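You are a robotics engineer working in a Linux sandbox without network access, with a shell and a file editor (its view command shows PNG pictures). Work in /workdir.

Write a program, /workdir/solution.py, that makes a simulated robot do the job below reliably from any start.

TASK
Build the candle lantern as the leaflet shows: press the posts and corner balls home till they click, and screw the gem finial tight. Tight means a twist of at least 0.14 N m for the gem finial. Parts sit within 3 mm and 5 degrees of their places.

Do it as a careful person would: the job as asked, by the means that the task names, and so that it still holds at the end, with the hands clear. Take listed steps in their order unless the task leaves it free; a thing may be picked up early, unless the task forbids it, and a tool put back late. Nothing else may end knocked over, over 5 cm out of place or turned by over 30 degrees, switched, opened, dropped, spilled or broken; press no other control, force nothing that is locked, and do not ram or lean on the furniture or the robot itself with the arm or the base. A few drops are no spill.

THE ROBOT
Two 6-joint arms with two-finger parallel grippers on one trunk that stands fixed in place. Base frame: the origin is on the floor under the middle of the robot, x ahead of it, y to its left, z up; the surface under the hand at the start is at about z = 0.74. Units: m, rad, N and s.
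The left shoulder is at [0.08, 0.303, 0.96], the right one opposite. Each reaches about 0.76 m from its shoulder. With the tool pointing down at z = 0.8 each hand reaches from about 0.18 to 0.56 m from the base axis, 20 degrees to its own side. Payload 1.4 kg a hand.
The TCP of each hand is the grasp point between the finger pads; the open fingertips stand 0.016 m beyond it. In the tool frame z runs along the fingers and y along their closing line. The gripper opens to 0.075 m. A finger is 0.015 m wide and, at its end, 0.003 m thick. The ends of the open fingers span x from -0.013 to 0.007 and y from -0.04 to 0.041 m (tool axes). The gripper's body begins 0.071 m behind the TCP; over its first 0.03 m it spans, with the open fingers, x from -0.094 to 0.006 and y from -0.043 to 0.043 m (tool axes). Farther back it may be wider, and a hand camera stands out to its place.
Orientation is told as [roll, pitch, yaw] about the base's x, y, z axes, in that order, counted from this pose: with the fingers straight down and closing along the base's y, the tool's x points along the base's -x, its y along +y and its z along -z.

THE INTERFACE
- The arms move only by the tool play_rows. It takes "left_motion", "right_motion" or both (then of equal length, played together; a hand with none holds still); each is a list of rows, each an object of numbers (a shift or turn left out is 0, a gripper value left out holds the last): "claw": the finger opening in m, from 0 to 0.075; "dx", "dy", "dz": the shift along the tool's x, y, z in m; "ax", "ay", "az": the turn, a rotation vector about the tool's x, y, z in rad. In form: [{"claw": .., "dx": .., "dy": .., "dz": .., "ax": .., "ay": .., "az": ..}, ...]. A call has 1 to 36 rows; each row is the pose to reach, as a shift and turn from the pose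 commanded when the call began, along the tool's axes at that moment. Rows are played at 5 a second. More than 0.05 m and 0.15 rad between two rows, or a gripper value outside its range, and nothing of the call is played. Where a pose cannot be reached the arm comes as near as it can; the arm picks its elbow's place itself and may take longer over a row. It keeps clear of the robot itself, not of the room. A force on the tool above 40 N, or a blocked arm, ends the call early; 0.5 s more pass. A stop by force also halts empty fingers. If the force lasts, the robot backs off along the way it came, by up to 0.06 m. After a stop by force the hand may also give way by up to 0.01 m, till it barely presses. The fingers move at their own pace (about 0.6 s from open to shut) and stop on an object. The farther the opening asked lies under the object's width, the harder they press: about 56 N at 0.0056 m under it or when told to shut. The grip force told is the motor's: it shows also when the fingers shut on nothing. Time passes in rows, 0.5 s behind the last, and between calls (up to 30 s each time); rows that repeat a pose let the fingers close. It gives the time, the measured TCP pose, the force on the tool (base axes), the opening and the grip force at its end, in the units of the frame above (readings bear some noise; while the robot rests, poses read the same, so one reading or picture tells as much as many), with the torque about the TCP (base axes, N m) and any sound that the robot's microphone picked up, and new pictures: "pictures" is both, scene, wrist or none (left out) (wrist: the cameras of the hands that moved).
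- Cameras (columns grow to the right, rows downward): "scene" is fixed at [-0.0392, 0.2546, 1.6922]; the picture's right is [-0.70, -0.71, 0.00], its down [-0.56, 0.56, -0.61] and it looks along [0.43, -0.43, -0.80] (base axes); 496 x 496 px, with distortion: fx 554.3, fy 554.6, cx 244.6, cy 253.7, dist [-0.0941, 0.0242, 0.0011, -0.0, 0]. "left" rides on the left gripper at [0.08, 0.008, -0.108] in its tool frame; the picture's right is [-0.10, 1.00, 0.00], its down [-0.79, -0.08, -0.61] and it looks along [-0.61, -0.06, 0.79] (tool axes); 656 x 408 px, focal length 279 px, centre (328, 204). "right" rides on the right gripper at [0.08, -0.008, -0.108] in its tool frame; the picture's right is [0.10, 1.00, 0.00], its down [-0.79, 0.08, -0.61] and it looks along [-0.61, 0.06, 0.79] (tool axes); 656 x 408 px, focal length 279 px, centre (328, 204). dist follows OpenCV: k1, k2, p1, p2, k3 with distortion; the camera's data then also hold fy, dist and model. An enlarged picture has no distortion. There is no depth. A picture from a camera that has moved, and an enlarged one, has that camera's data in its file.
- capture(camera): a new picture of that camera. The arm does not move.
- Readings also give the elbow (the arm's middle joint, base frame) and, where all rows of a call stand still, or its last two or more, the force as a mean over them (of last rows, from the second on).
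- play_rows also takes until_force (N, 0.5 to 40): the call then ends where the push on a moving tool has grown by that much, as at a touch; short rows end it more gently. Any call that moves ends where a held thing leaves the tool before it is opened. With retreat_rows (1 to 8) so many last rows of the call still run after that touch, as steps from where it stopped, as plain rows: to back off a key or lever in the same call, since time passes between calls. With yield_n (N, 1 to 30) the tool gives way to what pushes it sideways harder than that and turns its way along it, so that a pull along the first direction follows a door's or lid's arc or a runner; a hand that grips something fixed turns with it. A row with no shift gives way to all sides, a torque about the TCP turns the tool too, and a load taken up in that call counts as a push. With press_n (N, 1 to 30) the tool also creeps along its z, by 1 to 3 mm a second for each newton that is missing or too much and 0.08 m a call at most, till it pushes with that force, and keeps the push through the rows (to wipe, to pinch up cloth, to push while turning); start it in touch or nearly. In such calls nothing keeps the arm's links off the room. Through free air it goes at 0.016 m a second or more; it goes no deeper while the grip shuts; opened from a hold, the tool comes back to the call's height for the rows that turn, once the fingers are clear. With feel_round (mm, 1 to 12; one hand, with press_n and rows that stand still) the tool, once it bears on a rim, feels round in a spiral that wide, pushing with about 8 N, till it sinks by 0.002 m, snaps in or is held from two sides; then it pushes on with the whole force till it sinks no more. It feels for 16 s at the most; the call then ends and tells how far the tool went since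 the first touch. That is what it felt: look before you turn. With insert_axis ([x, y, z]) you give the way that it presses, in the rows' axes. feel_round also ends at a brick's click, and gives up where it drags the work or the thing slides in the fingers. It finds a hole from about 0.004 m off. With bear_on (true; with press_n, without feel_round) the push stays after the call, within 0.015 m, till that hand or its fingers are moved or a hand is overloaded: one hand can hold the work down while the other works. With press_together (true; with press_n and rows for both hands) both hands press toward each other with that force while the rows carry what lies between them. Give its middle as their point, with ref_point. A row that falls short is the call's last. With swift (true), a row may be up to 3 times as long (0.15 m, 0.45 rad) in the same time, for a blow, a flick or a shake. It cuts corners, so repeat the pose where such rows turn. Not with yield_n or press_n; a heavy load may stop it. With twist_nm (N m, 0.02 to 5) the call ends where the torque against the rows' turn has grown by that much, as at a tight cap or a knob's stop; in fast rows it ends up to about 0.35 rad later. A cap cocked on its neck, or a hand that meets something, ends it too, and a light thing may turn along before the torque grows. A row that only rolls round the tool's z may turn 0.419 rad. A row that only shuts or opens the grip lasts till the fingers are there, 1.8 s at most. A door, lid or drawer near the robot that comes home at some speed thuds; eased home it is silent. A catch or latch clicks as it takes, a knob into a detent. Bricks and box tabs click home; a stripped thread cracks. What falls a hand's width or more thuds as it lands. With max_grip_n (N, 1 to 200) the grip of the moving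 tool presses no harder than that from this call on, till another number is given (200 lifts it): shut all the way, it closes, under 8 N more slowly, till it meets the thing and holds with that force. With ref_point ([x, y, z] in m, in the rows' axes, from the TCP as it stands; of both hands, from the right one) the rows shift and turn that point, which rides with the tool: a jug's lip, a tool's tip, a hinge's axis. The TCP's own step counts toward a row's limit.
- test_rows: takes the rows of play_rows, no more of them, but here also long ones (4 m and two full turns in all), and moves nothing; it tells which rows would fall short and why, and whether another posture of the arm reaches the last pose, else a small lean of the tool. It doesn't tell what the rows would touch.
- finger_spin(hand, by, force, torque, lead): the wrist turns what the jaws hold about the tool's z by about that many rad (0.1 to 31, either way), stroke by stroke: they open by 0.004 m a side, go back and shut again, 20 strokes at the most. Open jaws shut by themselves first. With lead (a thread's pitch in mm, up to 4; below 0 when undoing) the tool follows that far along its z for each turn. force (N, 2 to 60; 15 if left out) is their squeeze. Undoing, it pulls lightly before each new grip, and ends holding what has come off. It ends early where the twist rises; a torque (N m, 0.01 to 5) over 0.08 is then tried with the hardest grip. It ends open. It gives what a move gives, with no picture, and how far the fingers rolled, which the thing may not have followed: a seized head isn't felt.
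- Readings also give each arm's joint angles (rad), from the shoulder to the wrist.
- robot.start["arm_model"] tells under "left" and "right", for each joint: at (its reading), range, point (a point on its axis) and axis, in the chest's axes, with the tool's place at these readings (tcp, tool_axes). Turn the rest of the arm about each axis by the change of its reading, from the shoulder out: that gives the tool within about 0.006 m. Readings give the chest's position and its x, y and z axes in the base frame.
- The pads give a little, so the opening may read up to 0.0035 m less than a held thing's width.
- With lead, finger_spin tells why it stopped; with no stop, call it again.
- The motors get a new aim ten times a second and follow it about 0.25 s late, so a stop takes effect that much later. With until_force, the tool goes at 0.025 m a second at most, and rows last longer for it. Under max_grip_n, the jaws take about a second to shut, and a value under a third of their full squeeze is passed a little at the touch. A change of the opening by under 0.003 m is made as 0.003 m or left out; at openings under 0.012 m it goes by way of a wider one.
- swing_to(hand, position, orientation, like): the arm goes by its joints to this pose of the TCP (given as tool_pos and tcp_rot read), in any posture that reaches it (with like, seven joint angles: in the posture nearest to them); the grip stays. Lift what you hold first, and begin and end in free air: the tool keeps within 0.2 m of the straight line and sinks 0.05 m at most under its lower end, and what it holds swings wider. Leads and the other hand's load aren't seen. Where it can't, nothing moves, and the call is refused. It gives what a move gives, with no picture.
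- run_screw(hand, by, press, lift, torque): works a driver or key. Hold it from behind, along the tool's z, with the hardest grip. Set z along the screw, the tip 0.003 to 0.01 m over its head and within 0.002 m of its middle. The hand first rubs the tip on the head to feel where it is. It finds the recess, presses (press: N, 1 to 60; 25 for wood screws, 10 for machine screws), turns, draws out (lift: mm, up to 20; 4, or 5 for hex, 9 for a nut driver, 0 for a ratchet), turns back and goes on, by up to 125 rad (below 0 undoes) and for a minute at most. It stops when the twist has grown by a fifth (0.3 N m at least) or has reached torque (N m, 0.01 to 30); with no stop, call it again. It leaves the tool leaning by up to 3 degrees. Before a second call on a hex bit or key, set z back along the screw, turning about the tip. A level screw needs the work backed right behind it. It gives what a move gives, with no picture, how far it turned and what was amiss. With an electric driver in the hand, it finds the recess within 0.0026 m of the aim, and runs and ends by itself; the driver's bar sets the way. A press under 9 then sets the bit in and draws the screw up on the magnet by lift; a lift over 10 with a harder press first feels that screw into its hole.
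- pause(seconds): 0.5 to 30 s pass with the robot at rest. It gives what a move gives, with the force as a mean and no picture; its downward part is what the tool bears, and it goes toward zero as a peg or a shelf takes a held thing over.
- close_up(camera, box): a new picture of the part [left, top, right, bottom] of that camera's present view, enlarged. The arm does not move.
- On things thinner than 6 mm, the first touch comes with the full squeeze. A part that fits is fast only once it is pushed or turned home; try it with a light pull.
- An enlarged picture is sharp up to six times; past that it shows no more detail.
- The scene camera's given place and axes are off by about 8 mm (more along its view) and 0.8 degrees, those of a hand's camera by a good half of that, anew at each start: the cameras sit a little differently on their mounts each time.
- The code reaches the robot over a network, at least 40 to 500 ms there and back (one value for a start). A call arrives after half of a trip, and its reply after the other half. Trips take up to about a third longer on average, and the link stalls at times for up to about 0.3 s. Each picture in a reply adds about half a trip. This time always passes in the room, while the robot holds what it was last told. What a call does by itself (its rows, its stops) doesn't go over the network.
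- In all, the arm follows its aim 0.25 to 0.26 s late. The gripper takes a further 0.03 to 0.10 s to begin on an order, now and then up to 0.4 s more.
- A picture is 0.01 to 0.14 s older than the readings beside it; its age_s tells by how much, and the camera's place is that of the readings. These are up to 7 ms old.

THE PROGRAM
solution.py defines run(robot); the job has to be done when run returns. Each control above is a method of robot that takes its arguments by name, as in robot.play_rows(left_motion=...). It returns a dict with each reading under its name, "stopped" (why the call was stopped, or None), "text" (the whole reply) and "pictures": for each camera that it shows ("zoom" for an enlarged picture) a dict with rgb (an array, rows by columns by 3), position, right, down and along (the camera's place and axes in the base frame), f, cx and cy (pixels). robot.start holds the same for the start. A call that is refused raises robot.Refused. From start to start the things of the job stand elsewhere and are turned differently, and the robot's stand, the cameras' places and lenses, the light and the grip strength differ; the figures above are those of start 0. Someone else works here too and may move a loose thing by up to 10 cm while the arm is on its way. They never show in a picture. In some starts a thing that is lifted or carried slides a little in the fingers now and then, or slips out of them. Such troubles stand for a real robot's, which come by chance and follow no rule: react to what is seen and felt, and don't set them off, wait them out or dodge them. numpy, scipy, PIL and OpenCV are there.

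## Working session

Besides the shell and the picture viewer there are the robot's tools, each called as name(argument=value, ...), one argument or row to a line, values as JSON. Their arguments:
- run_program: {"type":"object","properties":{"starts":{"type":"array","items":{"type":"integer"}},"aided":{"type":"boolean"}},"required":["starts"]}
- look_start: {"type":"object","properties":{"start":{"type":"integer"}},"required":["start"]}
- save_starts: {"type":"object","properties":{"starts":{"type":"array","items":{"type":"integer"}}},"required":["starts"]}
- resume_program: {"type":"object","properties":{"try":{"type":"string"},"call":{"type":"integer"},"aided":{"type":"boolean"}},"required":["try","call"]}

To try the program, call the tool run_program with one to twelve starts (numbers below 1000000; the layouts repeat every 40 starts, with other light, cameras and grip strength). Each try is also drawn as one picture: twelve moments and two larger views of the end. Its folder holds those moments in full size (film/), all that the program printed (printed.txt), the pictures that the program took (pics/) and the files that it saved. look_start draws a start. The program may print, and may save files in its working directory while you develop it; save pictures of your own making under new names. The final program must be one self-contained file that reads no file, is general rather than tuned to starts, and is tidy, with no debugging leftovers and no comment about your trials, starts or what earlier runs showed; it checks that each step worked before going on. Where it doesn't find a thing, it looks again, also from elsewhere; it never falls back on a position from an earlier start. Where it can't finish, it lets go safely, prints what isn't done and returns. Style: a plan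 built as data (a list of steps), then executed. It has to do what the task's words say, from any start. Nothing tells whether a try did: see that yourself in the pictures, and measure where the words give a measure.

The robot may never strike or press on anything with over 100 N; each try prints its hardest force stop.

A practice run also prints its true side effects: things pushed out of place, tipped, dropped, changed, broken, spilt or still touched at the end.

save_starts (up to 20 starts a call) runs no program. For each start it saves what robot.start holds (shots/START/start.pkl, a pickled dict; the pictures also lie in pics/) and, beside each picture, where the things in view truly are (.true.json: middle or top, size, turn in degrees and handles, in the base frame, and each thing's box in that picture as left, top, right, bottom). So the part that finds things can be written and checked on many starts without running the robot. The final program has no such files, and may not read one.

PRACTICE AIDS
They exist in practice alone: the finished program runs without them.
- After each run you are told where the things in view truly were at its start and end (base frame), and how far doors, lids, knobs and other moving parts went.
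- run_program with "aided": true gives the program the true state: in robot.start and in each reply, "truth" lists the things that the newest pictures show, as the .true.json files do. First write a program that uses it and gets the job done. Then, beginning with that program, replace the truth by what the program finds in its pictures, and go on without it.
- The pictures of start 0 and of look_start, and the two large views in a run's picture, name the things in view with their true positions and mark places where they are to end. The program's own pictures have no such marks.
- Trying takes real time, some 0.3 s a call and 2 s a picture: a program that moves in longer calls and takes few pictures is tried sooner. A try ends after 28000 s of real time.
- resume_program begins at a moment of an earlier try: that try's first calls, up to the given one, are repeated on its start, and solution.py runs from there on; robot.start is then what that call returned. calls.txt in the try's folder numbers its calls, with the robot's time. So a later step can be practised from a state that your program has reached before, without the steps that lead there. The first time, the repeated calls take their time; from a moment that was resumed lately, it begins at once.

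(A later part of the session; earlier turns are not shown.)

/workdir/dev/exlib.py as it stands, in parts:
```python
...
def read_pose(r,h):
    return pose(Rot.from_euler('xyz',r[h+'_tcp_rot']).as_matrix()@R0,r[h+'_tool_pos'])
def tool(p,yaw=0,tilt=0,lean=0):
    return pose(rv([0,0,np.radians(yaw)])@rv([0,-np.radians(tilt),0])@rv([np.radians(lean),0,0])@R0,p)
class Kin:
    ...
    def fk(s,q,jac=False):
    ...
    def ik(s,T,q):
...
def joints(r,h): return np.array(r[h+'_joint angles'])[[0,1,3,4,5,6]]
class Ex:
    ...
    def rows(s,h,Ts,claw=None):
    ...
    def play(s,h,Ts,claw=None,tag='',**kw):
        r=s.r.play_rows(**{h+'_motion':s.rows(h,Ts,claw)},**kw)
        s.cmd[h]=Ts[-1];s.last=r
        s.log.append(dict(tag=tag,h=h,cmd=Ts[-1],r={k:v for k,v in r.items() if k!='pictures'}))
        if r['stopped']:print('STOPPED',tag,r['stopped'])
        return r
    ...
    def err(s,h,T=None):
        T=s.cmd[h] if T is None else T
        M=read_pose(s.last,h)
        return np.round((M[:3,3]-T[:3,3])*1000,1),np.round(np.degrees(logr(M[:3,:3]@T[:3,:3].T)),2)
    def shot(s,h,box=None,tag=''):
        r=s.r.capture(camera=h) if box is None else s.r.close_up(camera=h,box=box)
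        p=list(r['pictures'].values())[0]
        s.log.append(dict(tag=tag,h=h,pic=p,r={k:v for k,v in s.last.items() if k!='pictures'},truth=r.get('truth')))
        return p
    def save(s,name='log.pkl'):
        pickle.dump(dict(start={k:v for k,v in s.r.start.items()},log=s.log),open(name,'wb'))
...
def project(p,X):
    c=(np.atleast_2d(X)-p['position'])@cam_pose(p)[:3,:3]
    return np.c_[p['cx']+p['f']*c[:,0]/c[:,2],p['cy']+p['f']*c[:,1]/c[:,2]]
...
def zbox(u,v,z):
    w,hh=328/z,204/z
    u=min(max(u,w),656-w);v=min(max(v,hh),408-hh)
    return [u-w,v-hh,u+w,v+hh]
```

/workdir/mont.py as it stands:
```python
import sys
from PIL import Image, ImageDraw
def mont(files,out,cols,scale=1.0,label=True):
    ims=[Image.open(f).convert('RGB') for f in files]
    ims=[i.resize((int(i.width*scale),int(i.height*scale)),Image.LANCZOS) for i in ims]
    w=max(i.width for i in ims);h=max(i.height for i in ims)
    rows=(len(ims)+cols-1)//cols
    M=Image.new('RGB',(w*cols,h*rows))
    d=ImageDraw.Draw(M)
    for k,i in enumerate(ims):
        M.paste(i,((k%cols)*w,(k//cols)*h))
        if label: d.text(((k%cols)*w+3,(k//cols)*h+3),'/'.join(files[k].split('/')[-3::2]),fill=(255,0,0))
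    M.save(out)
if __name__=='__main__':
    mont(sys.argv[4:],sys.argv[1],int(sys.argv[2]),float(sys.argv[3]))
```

run_program(
  starts=[0],
  aided=true,
)

```text
start 0: the program ran to its end; ended at 81 s after 71 calls; force stops 0; side effects: none; picture: runs/004_start0/film.png
truly, at the start (base frame, m): lantern plinth middle [0.487, -0.206, 0.753], turned -164.0 degrees; mirror pane middle [0.289, 0.076, 0.797], turned -88.0 degrees; lattice pane middle [0.357, 0.078, 0.797], turned -88.0 degrees; lattice pane middle [0.425, 0.081, 0.797], turned -88.0 degrees; lattice pane middle [0.493, 0.084, 0.797], turned -88.0 degrees; candle cup middle [0.275, -0.359, 0.76], turned 64.0 degrees; battery candle middle [0.289, -0.499, 0.781], turned -176.0 degrees; top frame middle [0.437, -0.395, 0.759], turned -15.0 degrees; lantern roof middle [0.483, -0.562, 0.774], turned -90.0 degrees; grooved post middle [0.296, -0.044, 0.808], turned -88.0 degrees; grooved post middle [0.364, -0.041, 0.808], turned -88.0 degrees; grooved post middle [0.432, -0.038, 0.808], turned -88.0 degrees; grooved post middle [0.5, -0.035, 0.808], turned -88.0 degrees; gem finial middle [0.298, -0.585, 0.76], turned -90.0 degrees; corner ball middle [0.246, -0.549, 0.751], turned 23.0 degrees; corner ball middle [0.358, -0.52, 0.758], turned 5.0 degrees
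truly, at the end (base frame, m): lantern plinth middle [0.487, -0.206, 0.753], turned -164.0 degrees; mirror pane middle [0.289, 0.076, 0.797], turned -88.0 degrees; lattice pane middle [0.357, 0.078, 0.797], turned -88.0 degrees; lattice pane middle [0.425, 0.081, 0.797], turned -88.0 degrees; lattice pane middle [0.493, 0.084, 0.797], turned -88.0 degrees; candle cup middle [0.275, -0.359, 0.76], turned 64.0 degrees; battery candle middle [0.289, -0.499, 0.781], turned -176.0 degrees; top frame middle [0.437, -0.395, 0.759], turned -15.0 degrees; lantern roof middle [0.483, -0.562, 0.774], turned -90.0 degrees; grooved post middle [0.296, -0.044, 0.808], turned -88.0 degrees; grooved post middle [0.364, -0.041, 0.808], turned -88.0 degrees; grooved post middle [0.432, -0.038, 0.808], turned -88.0 degrees; grooved post middle [0.5, -0.035, 0.808], turned -88.0 degrees; gem finial middle [0.298, -0.585, 0.76], turned -90.0 degrees; corner ball middle [0.246, -0.549, 0.751], turned 23.0 degrees; corner ball middle [0.358, -0.52, 0.758], turned 5.0 degrees
plinth [ 0.482  -0.2072  0.8984] [ 0.7  0.4 -1.7] [ 0.06  0.3  -0.2 ]
plinth [ 0.4238 -0.1827  0.8586] [ 1.4 -0.6  2.8] [ 0.31 -0.12  0.12]
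frame [ 0.4384 -0.3947  0.8795] [ 0.8 -0.6  2.6] [-0.12 -0.57 -0.29]
frame [ 0.3816 -0.4142  0.8421] [ 0.7 -2.4  3.2] [-0.33  0.01 -0.26]
roof [ 0.4838 -0.5606  0.8579] [-4.4  7.5 -1.7] [ 0.14 -0.9   1.68]
roof [ 0.4536 -0.5246  0.8429] [-3.5  3.2  1.5] [-0.1  -1.09  1.5 ]
candle [ 0.2763 -0.4752  0.8772] [-3.8 -1.  -2.9] [-0.65 -1.26  1.38]
cup [ 0.2891 -0.3625  0.8417] [-5.1 -1.7 -2.2] [-0.44 -1.42  0.86]
ball [ 0.2405 -0.5988  0.8279] [-0.9 -1.  -2.3] [-0.26 -1.41  1.61]
finial [ 0.2886 -0.5656  0.8401] [-1.5 -3.5 -0.6] [-0.52 -1.45  1.28]
post [ 0.3096 -0.0239  0.9033] [-13.8   1.   -3.8] [-0.16 -1.28  1.16]
post [ 0.2672 -0.1224  0.8954] [-13.5   0.8  -3.3] [-0.3  -0.97  0.95]
pane [0.2687 0.1098 0.912 ] [1.2 0.2 2.1] [-0.04 -0.15  0.45]
pane [0.4479 0.121  0.9034] [-0.1  0.3  2.2] [ 0.25 -0.09 -0.25]
real 30.029752254486084
```

```bash
cd /workdir; d=$(ls -d runs/* | tail -1); ls $d/pics | tr '\n' ' '; python3 mont.py tmp/a.png 3 1.0 $d/pics/*zoom.png
```

```text
000_left.json 000_left.png 000_right.json 000_right.png 000_scene.json 000_scene.png 004_right.json 004_right.png 005_zoom.json 005_zoom.png 010_right.json 010_right.png 011_zoom.json 011_zoom.png 016_right.json 016_right.png 017_zoom.json 017_zoom.png 022_right.json 022_right.png 023_zoom.json 023_zoom.png 028_right.json 028_right.png 029_zoom.json 029_zoom.png 034_right.json 034_right.png 035_zoom.json 035_zoom.png 040_right.json 040_right.png 041_zoom.json 041_zoom.png 046_right.json 046_right.png 047_zoom.json 047_zoom.png 052_right.json 052_right.png 053_zoom.json 053_zoom.png 058_right.json 058_right.png 059_zoom.json 059_zoom.png 065_right.json 065_right.png 066_zoom.json 066_zoom.png 071_right.json 071_right.png 072_zoom.json 072_zoom.png 078_left.json 078_left.png 079_zoom.json 079_zoom.png 084_left.json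 084_left.png 085_zoom.json 085_zoom.png 
```

View /workdir/tmp/a.png

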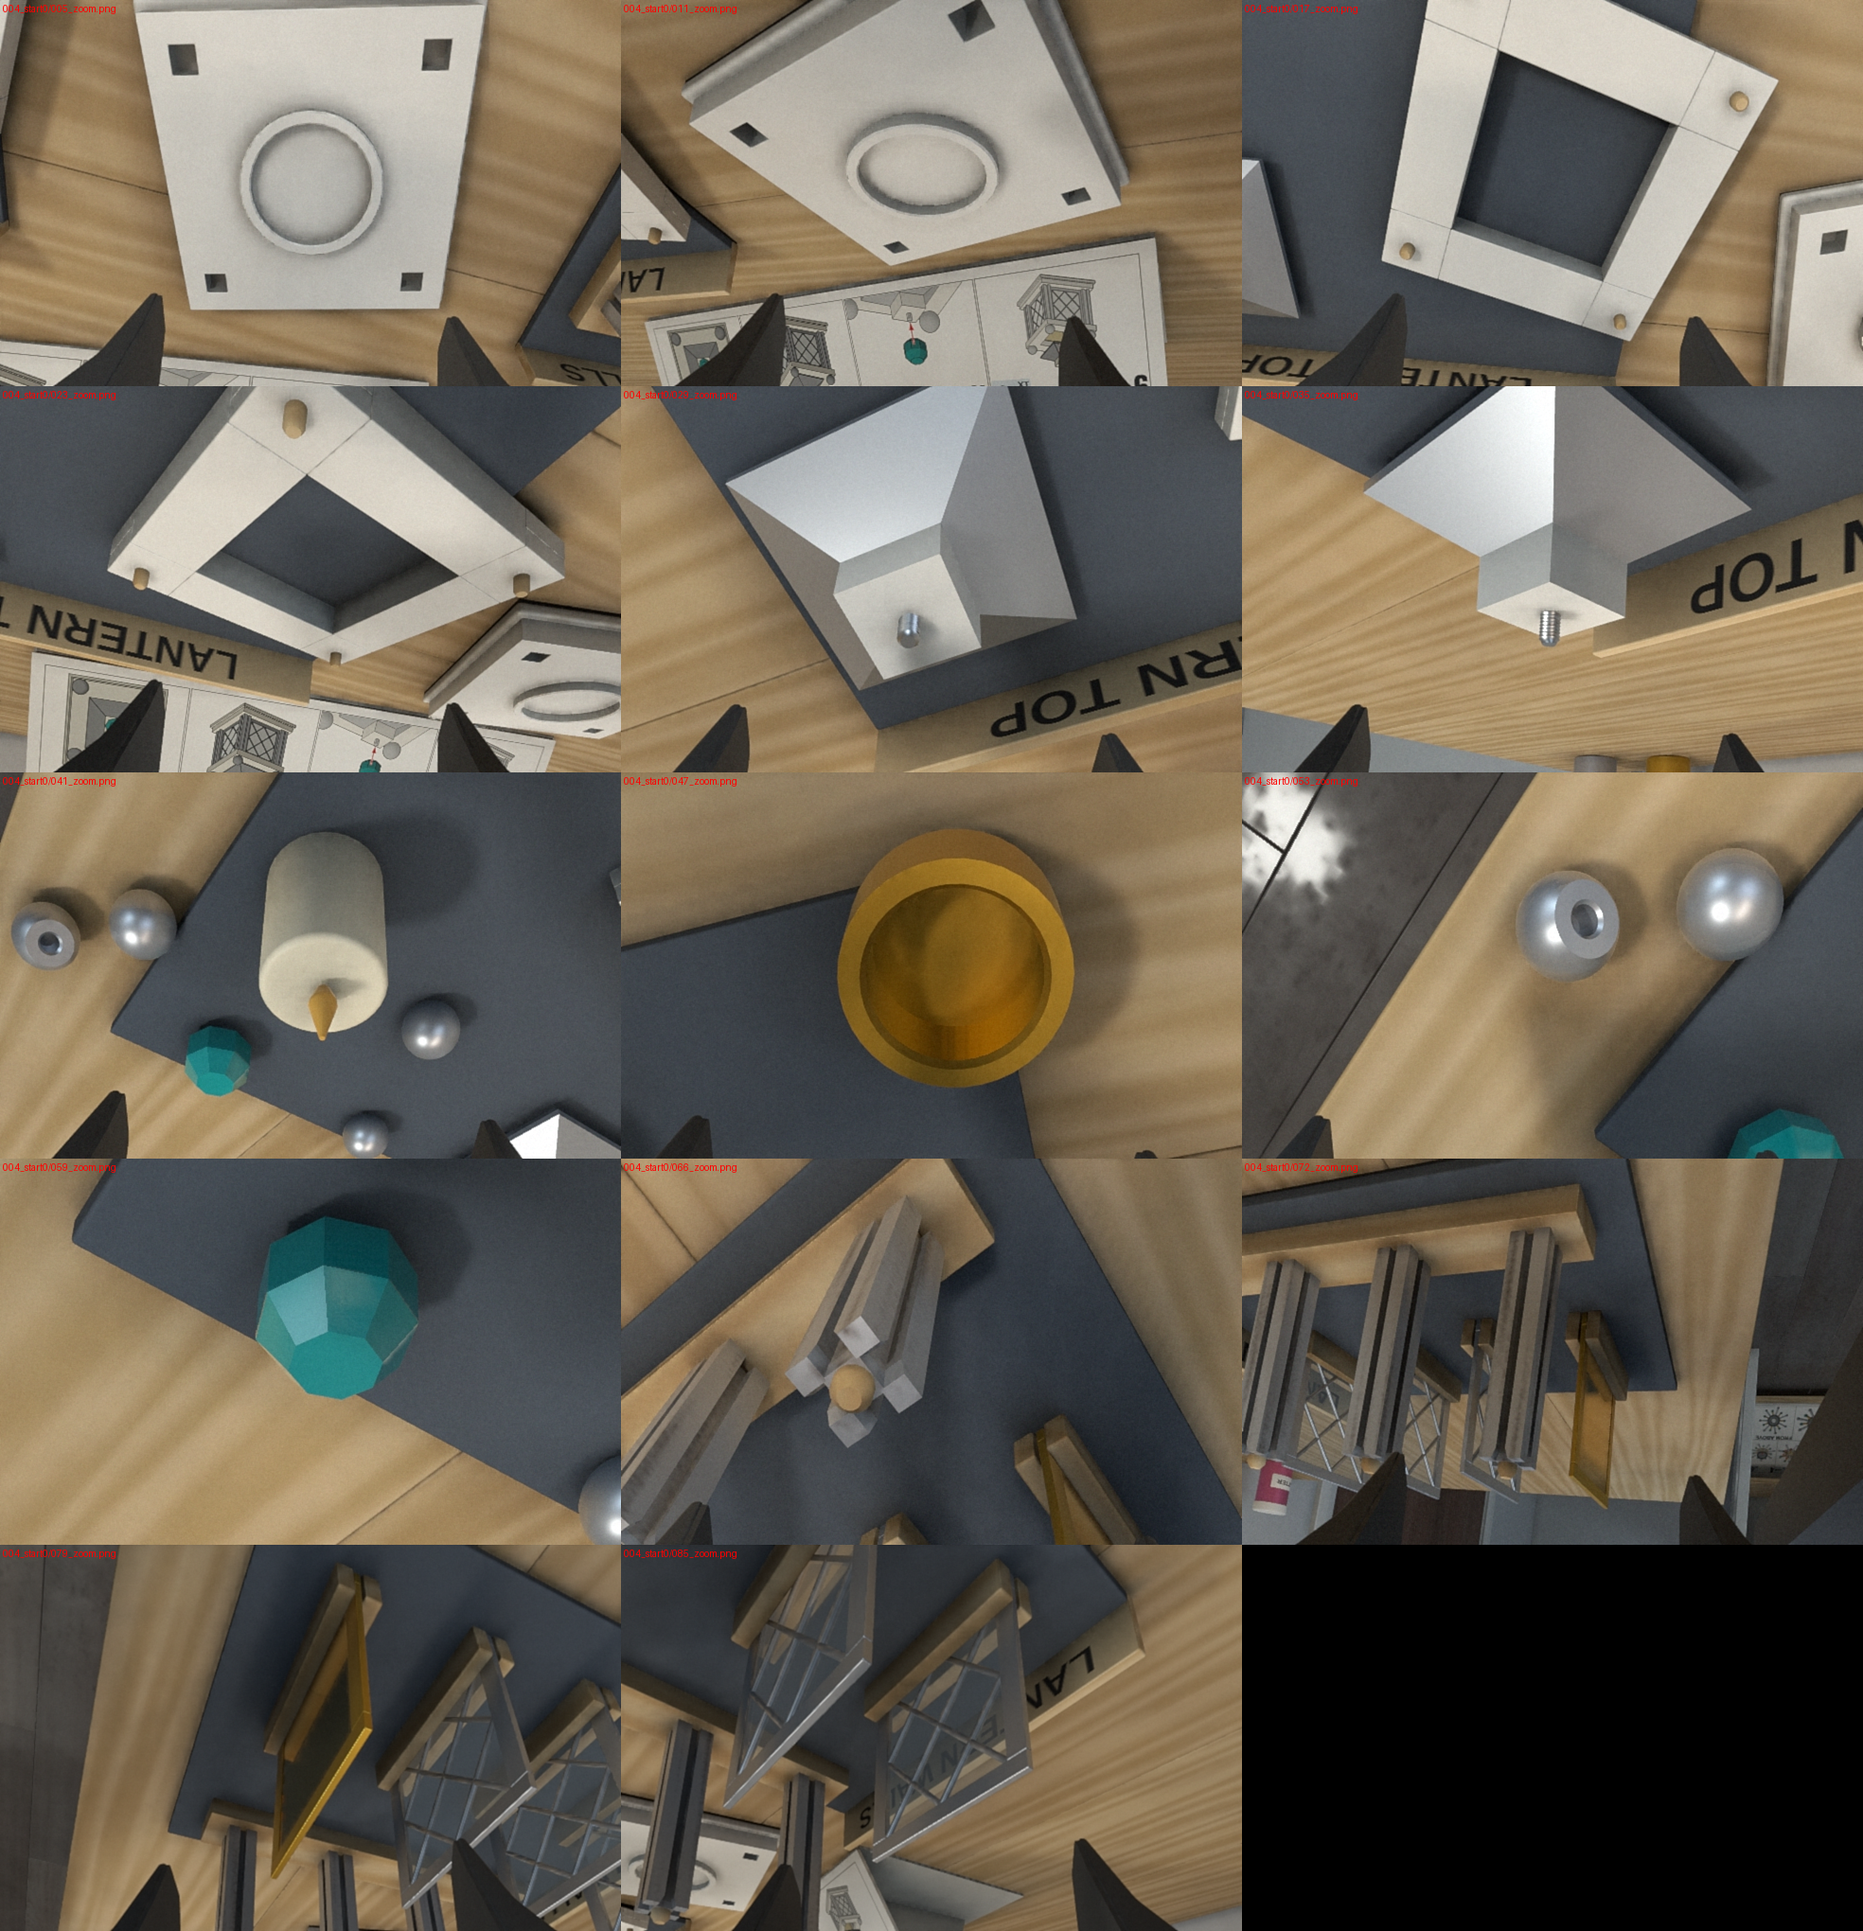

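```bash
cd /workdir
cat > dev/e3.py <<'EOF'
def run(robot):
    np.set_printoptions(suppress=True,linewidth=200,precision=4)
    x=Ex(robot);h='right'
    def ok(h,T):
        k=x.kin[h];q=k.ik(T,joints(x.last,h));e=np.linalg.norm(k.fk(q)[:3,3]-T[:3,3])
        if e>1e-3 or (q<k.rng[:,0]).any() or (q>k.rng[:,1]).any():print('unreach',h,T[:3,3],q,e)
    def go(h,T,**k):
        ok(h,T);return x.go(h,T,**k)
    go('left',tool([0.27,0.25,1.0]))
    L=tool([0.30,0.03,0.97],-65,62);go('left',tool([0.3,0.2,0.98],-65,62))
    items=[('post',[0.241,0.069,0.85],87,0,0.04),('pane',[0.247,0.189,0.845],87,30,0.025),('frame',[0.353,-0.325,0.768],90,0,0.06),('roof',[0.435,-0.496,0.792],-53,15,0.06),('cup',[0.233,-0.287,0.772],0,0,0.075),('candle',[0.22,-0.383,0.795],-20,0,0.07),('ball',[0.303,-0.43,0.768],-20,0,0.05)]
    for n,p,yaw,tilt,op in items:
        if n=='pane':continue
        G=tool(p,yaw,tilt);U=G.copy();U[2,3]=0.97
        go(h,U,claw=op,hold=0);P=G.copy();P[2,3]+=0.05
        go(h,P);x.shot(h,tag=n+' pre')
        go(h,G,step=0.01);x.shot(h,tag=n+' at')
        r=x.play(h,[G]*4,claw=0.0);print(n,r['right_opening'],r['right_finger_force'],*x.err(h))
        go(h,P,step=0.01);go(h,U);print('  up',x.last['right_opening'],*x.err(h))
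        x.shot(h,zbox(328+22,150,2),tag=n+' held')
        S=tool([0.33,-0.12,1.0 if n=='post' else 0.97],0,0) if n=='post' else tool([0.36,-0.13,1.0],-75,0,0)
        if n!='post':S=tool([0.33,-0.13,1.02],0,0,40)
        go(h,S);go('left',L)
        pic=x.shot('left',tag=n+' side')
        M=read_pose(x.last,h)
        for dz in ([0.0,0.095] if n=='post' else [0.02]):
            c=M[:3,3]+M[:3,2]*dz+(M[:3,1]*0.05 if n=='frame' else 0)
            uv=project(pic,c)[0];x.shot('left',zbox(*uv,2 if n in('frame',) else 3),tag=n+' side')
        go('left',tool([0.3,0.2,0.98],-65,62))
        go(h,U);go(h,P);go(h,G,step=0.01);x.play(h,[G]*4,claw=op);go(h,U)
    x.save()
EOF
cat dev/exlib.py dev/e3.py > solution.py
```

```text
(no output)
```

run_program(
  starts=[10],
  aided=true,
)

```text
start 10: the program ran to its end; ended at 200 s after 117 calls; force stops 0; side effects: none; picture: runs/005_start10/film.png
truly, at the start (base frame, m): lantern plinth middle [0.312, -0.111, 0.753], turned 157.0 degrees; mirror pane middle [0.247, 0.189, 0.797], turned -93.0 degrees; lattice pane middle [0.315, 0.185, 0.797], turned -93.0 degrees; lattice pane middle [0.383, 0.181, 0.797], turned -93.0 degrees; lattice pane middle [0.451, 0.177, 0.797], turned -93.0 degrees; candle cup middle [0.233, -0.287, 0.76], turned 50.0 degrees; battery candle middle [0.22, -0.383, 0.781], turned 111.0 degrees; top frame middle [0.403, -0.325, 0.759], turned -90.0 degrees; lantern roof middle [0.435, -0.496, 0.774], turned -143.0 degrees; grooved post middle [0.241, 0.069, 0.808], turned -93.0 degrees; grooved post middle [0.309, 0.065, 0.808], turned -93.0 degrees; grooved post middle [0.377, 0.061, 0.808], turned -93.0 degrees; grooved post middle [0.445, 0.057, 0.808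], turned -93.0 degrees; gem finial middle [0.16, -0.493, 0.752], turned 122.0 degrees; corner ball middle [0.232, -0.438, 0.758], turned 154.0 degrees; corner ball middle [0.303, -0.43, 0.758], turned -90.0 degrees
truly, at the end (base frame, m): lantern plinth middle [0.312, -0.111, 0.753], turned 157.0 degrees; mirror pane middle [0.247, 0.189, 0.797], turned -93.0 degrees; lattice pane middle [0.383, 0.181, 0.797], turned -93.0 degrees; lattice pane middle [0.451, 0.177, 0.797], turned -93.0 degrees; candle cup middle [0.233, -0.287, 0.76], turned 50.0 degrees; battery candle middle [0.22, -0.383, 0.781], turned 111.0 degrees; top frame middle [0.397, -0.324, 0.759], turned -90.0 degrees; lantern roof middle [0.438, -0.501, 0.774], turned -145.0 degrees; grooved post middle [0.309, 0.065, 0.808], turned -93.0 degrees; grooved post middle [0.377, 0.061, 0.808], turned -93.0 degrees; grooved post middle [0.445, 0.057, 0.808], turned -93.0 degrees; gem finial middle [0.16, -0.493, 0.752], turned 122.0 degrees; corner ball middle [0.232, -0.438, 0.758], turned 154.0 degrees; corner ball middle [0.303, -0.43, 0.758], turned -90.0 degrees; corner ball middle [0.333, -0.473, 0.758], turned 73.0 degrees; corner ball middle [0.297, -0.371, 0.758], turned 82.0 degrees
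unreach right [0.241 0.069 0.97 ] [ 1.1531  0.7935  0.7561  1.5921  1.5708 -0.3654] 1.2177928841020004e-07
post 0.0 41.0 [  2.8  -8.8 100.5] [ 1.01 -0.3  -2.2 ]
unreach right [0.241 0.069 0.97 ] [ 1.1531  0.7935  0.7561  1.5921  1.5708 -0.3654] 6.614882902422772e-08
  up 0.0 [  1.1 -12.9   5.4] [ 0.78 -0.29 -2.09]
unreach right [0.241 0.069 0.97 ] [ 1.1531  0.7935  0.7561  1.5921  1.5708 -0.3654] 1.220738063380425e-08
unreach right [0.241 0.069 0.97 ] [ 1.1531  0.7935  0.7561  1.5921  1.5708 -0.3654] 3.3244329707312236e-09
frame 0.0262 53.4 [ -8.  -14.8   1.3] [ 0.9  -1.1  -1.94]
  up 0.0262 [-14.7 -17.9  -4.8] [ 0.87  0.67 -1.93]
roof 0.0 35.9 [ -2.1 -23.1  13.4] [-0.37 -3.72 -1.59]
  up 0.0 [-16.7 -17.9  -7. ] [ 1.44 -0.05 -1.66]
cup 0.0 40.4 [ -8.1 -12.8 103.7] [ 0.79 -0.58 -1.71]
  up 0.0 [-12.1 -14.9  56.4] [ 0.79 -0.53 -1.77]
candle 0.0 41.1 [24.2 82.1 54.5] [14.17 -0.91 -1.92]
  up 0.0 [19.8 40.8 47.8] [14.36 -1.03 -1.86]
ball 0.0 40.4 [29.  98.3 49.2] [15.27 -1.68 -1.4 ]
  up 0.0 [22.3 48.2 41. ] [15.61 -1.57 -1.44]
```

```bash
cd /workdir; d=$(ls -d runs/* | tail -1); python3 mont.py tmp/a.png 4 0.75 $(ls $d/pics/*zoom.png)
```

```text
(no output)
```

View /workdir/tmp/a.png

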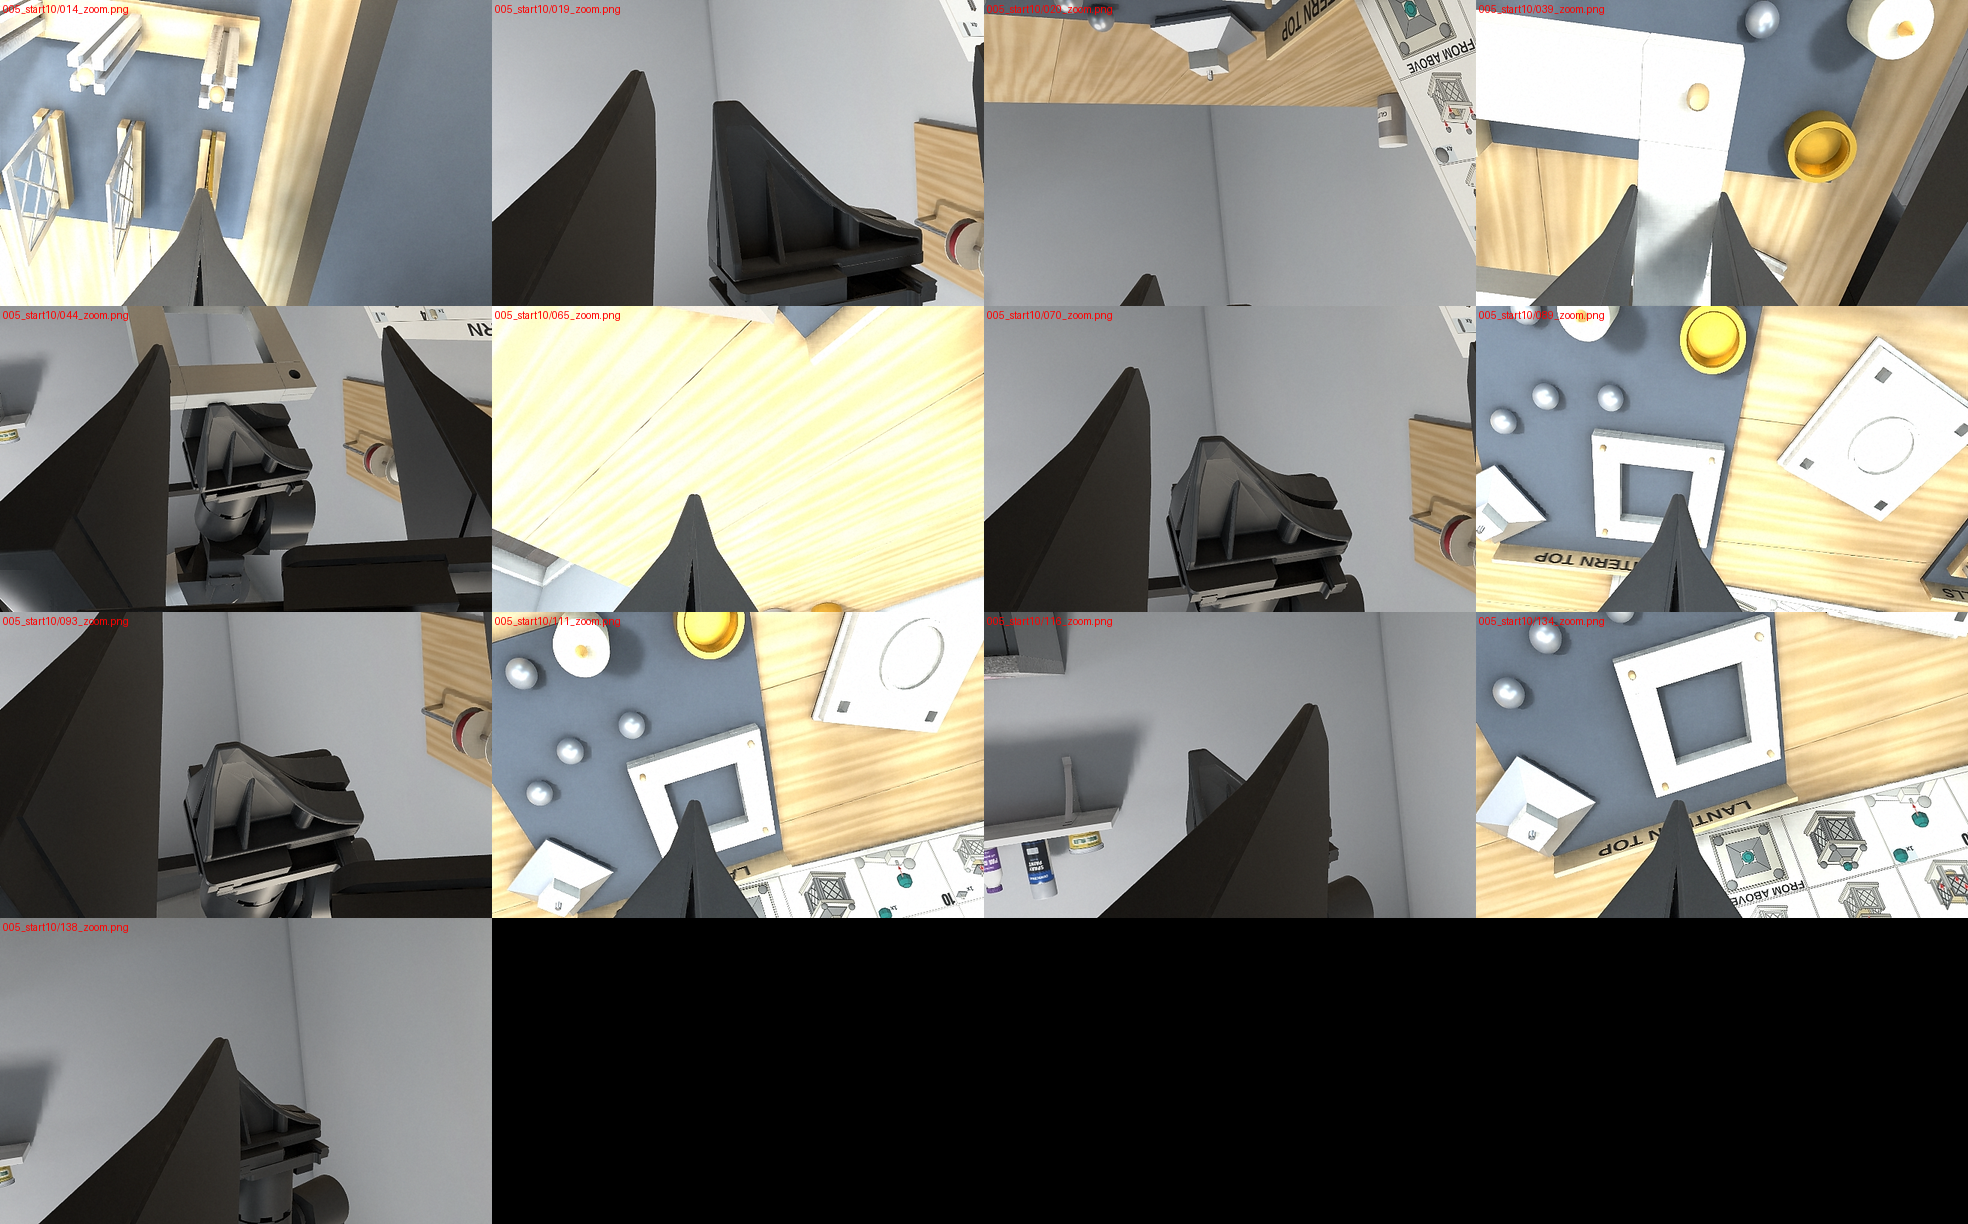

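```bash
cd /workdir; cat > dev/e4.py <<'EOF'
def run(robot):
    np.set_printoptions(suppress=True,linewidth=200,precision=4)
    x=Ex(robot);h='right'
    def test(T):
        U=T.copy();U[2,3]=max(1.0,T[2,3])
        return robot.test_rows(right_motion=x.rows(h,[U,T]))['text']
    print(test(tool([0.233,-0.287,0.772])))
    print(test(tool([0.16,-0.493,0.76],-60)))
    t0=time.time()
    def edge(f,a,b):
        # a fails, b ok
        if 'every row' not in test(f(b)):return 'b fails '+test(f(b))
        if 'every row' in test(f(a)):return 'a ok'
        for i in range(7):
            m=(a+b)/2
            t=test(f(m))
            if 'every row' in t:b=m
            else:a=m;why=t
        return f'{b:.3f} '+test(f(a))[38:110]
    for y in(0,-0.15,-0.3,-0.4,-0.45):
        print('x limit y',y,edge(lambda v:tool([v,y,0.77],0),0.15,0.33))
    for z in(0.70,0.74,0.8,0.84,0.88):
        print('x limit z',z,edge(lambda v:tool([v,-0.3,z],0),0.15,0.33))
    for yaw in(45,90,115,-90):
        print('x limit yaw',yaw,edge(lambda v:tool([v,-0.3,0.77],yaw),0.12,0.33))
    for tilt in(-30,-15,15):
        print('x limit tilt',tilt,edge(lambda v:tool([v,-0.3,0.77],0,tilt),0.12,0.38))
    for xx in(0.1,0.15,0.2):
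        print('y limit x',xx,edge(lambda v:tool([xx,v,0.77],-90),-0.4,-0.62))
    print('z limit',edge(lambda v:tool([0.2,-0.3,v],0),0.77,0.95))
    print('z limit',edge(lambda v:tool([0.1,-0.05,v],90),0.77,0.99))
    print(time.time()-t0)
    r=robot.capture(camera='scene')
EOF
cat dev/exlib.py dev/e4.py > solution.py
```

```text
(no output)
```

run_program(
  starts=[5],
  aided=true,
)

```text
start 5: the program ran to its end; ended at 39 s after 199 calls; force stops 0; side effects: none; picture: runs/006_start5/film.png
truly, at the start (base frame, m): lantern plinth middle [0.446, -0.132, 0.753], turned -7.0 degrees; mirror pane middle [0.227, 0.16, 0.797], turned -87.0 degrees; lattice pane middle [0.295, 0.164, 0.797], turned -87.0 degrees; lattice pane middle [0.363, 0.168, 0.797], turned -87.0 degrees; lattice pane middle [0.43, 0.172, 0.797], turned -87.0 degrees; candle cup middle [0.198, -0.252, 0.758], turned -41.0 degrees; battery candle middle [0.253, -0.375, 0.781], turned -90.0 degrees; top frame middle [0.403, -0.299, 0.759], turned -172.0 degrees; lantern roof middle [0.446, -0.46, 0.774], turned -176.0 degrees; grooved post middle [0.235, 0.04, 0.808], turned -87.0 degrees; grooved post middle [0.303, 0.044, 0.808], turned -87.0 degrees; grooved post middle [0.371, 0.048, 0.808], turned -87.0 degrees; grooved post middle [0.439, 0.052, 0.808], turned -87.0 degrees; gem finial middle [0.241, -0.446, 0.76], turned 83.0 degrees; corner ball middle [0.303, -0.437, 0.758], turned 127.0 degrees; corner ball middle [0.317, -0.504, 0.758], turned 11.0 degrees
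truly, at the end (base frame, m): lantern plinth middle [0.446, -0.132, 0.753], turned -7.0 degrees; mirror pane middle [0.227, 0.16, 0.797], turned -87.0 degrees; lattice pane middle [0.295, 0.164, 0.797], turned -87.0 degrees; lattice pane middle [0.363, 0.168, 0.797], turned -87.0 degrees; lattice pane middle [0.43, 0.172, 0.797], turned -87.0 degrees; candle cup middle [0.198, -0.252, 0.758], turned -41.0 degrees; battery candle middle [0.253, -0.375, 0.781], turned -90.0 degrees; top frame middle [0.403, -0.299, 0.759], turned -172.0 degrees; lantern roof middle [0.446, -0.46, 0.774], turned -176.0 degrees; grooved post middle [0.235, 0.04, 0.808], turned -87.0 degrees; grooved post middle [0.303, 0.044, 0.808], turned -87.0 degrees; grooved post middle [0.371, 0.048, 0.808], turned -87.0 degrees; grooved post middle [0.439, 0.052, 0.808], turned -87.0 degrees; gem finial middle [0.241, -0.446, 0.76], turned 83.0 degrees; corner ball middle [0.303, -0.437, 0.758], turned 127.0 degrees; corner ball middle [0.317, -0.504, 0.758], turned 11.0 degrees
every row is in reach
every row is in reach
x limit y 0 b fails right hand would fall short: row 1 (row 1: joint 4 at its end (1 is at the shoulder); short by 0.033 m and 0.0 rad; another posture of the arm reaches the last pose)
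x limit y -0.15 0.172 w 2: the arm would meet the robot's body; short by 0.096 m and 0.0 rad; 
x limit y -0.3 0.229 w 2: the arm would meet the robot's body; short by 0.078 m and 0.0 rad; 
x limit y -0.4 0.172 w 2: the arm would meet the robot's body; short by 0.096 m and 0.0 rad; 
x limit y -0.45 0.172 w 2: the arm would meet the robot's body; short by 0.084 m and 0.0 rad; 
x limit z 0.7 0.267 w 2: the arm would meet the robot's body; short by 0.037 m and 0.0 rad; 
x limit z 0.74 0.261 w 2: the arm would meet the robot's body; short by 0.004 m and 0.0 rad; 
x limit z 0.8 0.229 w 2: the arm would meet the robot's body; short by 0.046 m and 0.0 rad; 
x limit z 0.84 0.229 w 2: the arm would meet the robot's body; short by 0.006 m and 0.0 rad; 
x limit z 0.88 0.222 w 2: the arm would meet the robot's body; short by 0.004 m and 0.0 rad; 
x limit yaw 45 0.214 w 2: the arm would meet the robot's body; short by 0.035 m and 0.0 rad; 
x limit yaw 90 0.230 w 2: the arm would meet the robot's body; short by 0.014 m and 0.0 rad; 
x limit yaw 115 0.263 w 2: the arm would meet the robot's body; short by 0.025 m and 0.0 rad; 
x limit yaw -90 0.230 w 2: the arm would meet the robot's body; short by 0.004 m and 0.0 rad; 
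x limit tilt -30 b fails right hand would fall short: row 1, 2 (row 1: joint 4 at its end (1 is at the shoulder); short by 0.056 m and 0.297 rad; another posture of the arm reaches the last pose)
x limit tilt -15 b fails right hand would fall short: row 1, 2 (row 1: joint 4 at its end (1 is at the shoulder); short by 0.037 m and 0.105 rad; another posture of the arm reaches the last pose)
x limit tilt 15 0.289 w 2: the arm would meet the robot's body; short by 0.004 m and 0.0 rad; 
y limit x 0.1 -0.479 w 2: the arm would meet the robot's body; short by 0.004 m and 0.0 rad; 
y limit x 0.15 -0.443 w 2: the arm would meet the robot's body; short by 0.102 m and 0.0 rad; 
y limit x 0.2 -0.443 w 2: the arm would meet the robot's body; short by 0.102 m and 0.0 rad; 
z limit 0.911 w 2: the arm would meet the robot's body; short by 0.004 m and 0.0 rad; 
z limit 0.871 w 2: the arm would meet the robot's body; short by 0.005 m and 0.0 rad; 
20.064231395721436
```

```bash
cd /workdir; cat > dev/plat.py <<'EOF'
import pickle,numpy as np,cv2
def proj(p,X):
    R=np.array([p['right'],p['down'],p['along']]);c=(np.array(X,float)-p['position'])@R.T
    K=np.array([[p['f'],0,p['cx']],[0,p.get('fy',p['f']),p['cy']],[0,0,1]])
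    return cv2.projectPoints(c,np.zeros(3),np.zeros(3),K,np.array(p.get('dist',np.zeros(5)),float))[0][:,0]
ims=[]
x0,x1,y1,z0,z1=-0.15,0.13,0.42,0.835,0.893
for s in (5,10,18,9,19,15):
    p=pickle.load(open(f'shots/{s}/start.pkl','rb'))['pictures']['scene']
    im=cv2.resize(p['rgb'][:,:,::-1].copy(),None,fx=1.3,fy=1.3)
    im=(255*(im/255.)**0.6).astype(np.uint8)
    C=np.array([[x,y,z] for x in(x0,x1) for y in(-y1,y1) for z in(z0,z1)])
    for i in range(8):
        for j in range(i):
            if (C[i]!=C[j]).sum()==1:
                uv=proj(p,np.linspace(C[i],C[j],30))*1.3
                for u in uv:
                    if abs(u).max()<2000:cv2.circle(im,tuple(np.int32(u)),1,(0,0,255),-1)
    ims.append(im)
cv2.imwrite('tmp/a.png',np.vstack([np.hstack(ims[:3]),np.hstack(ims[3:])]))
EOF
python3 dev/plat.py
```

```text
(no output)
```

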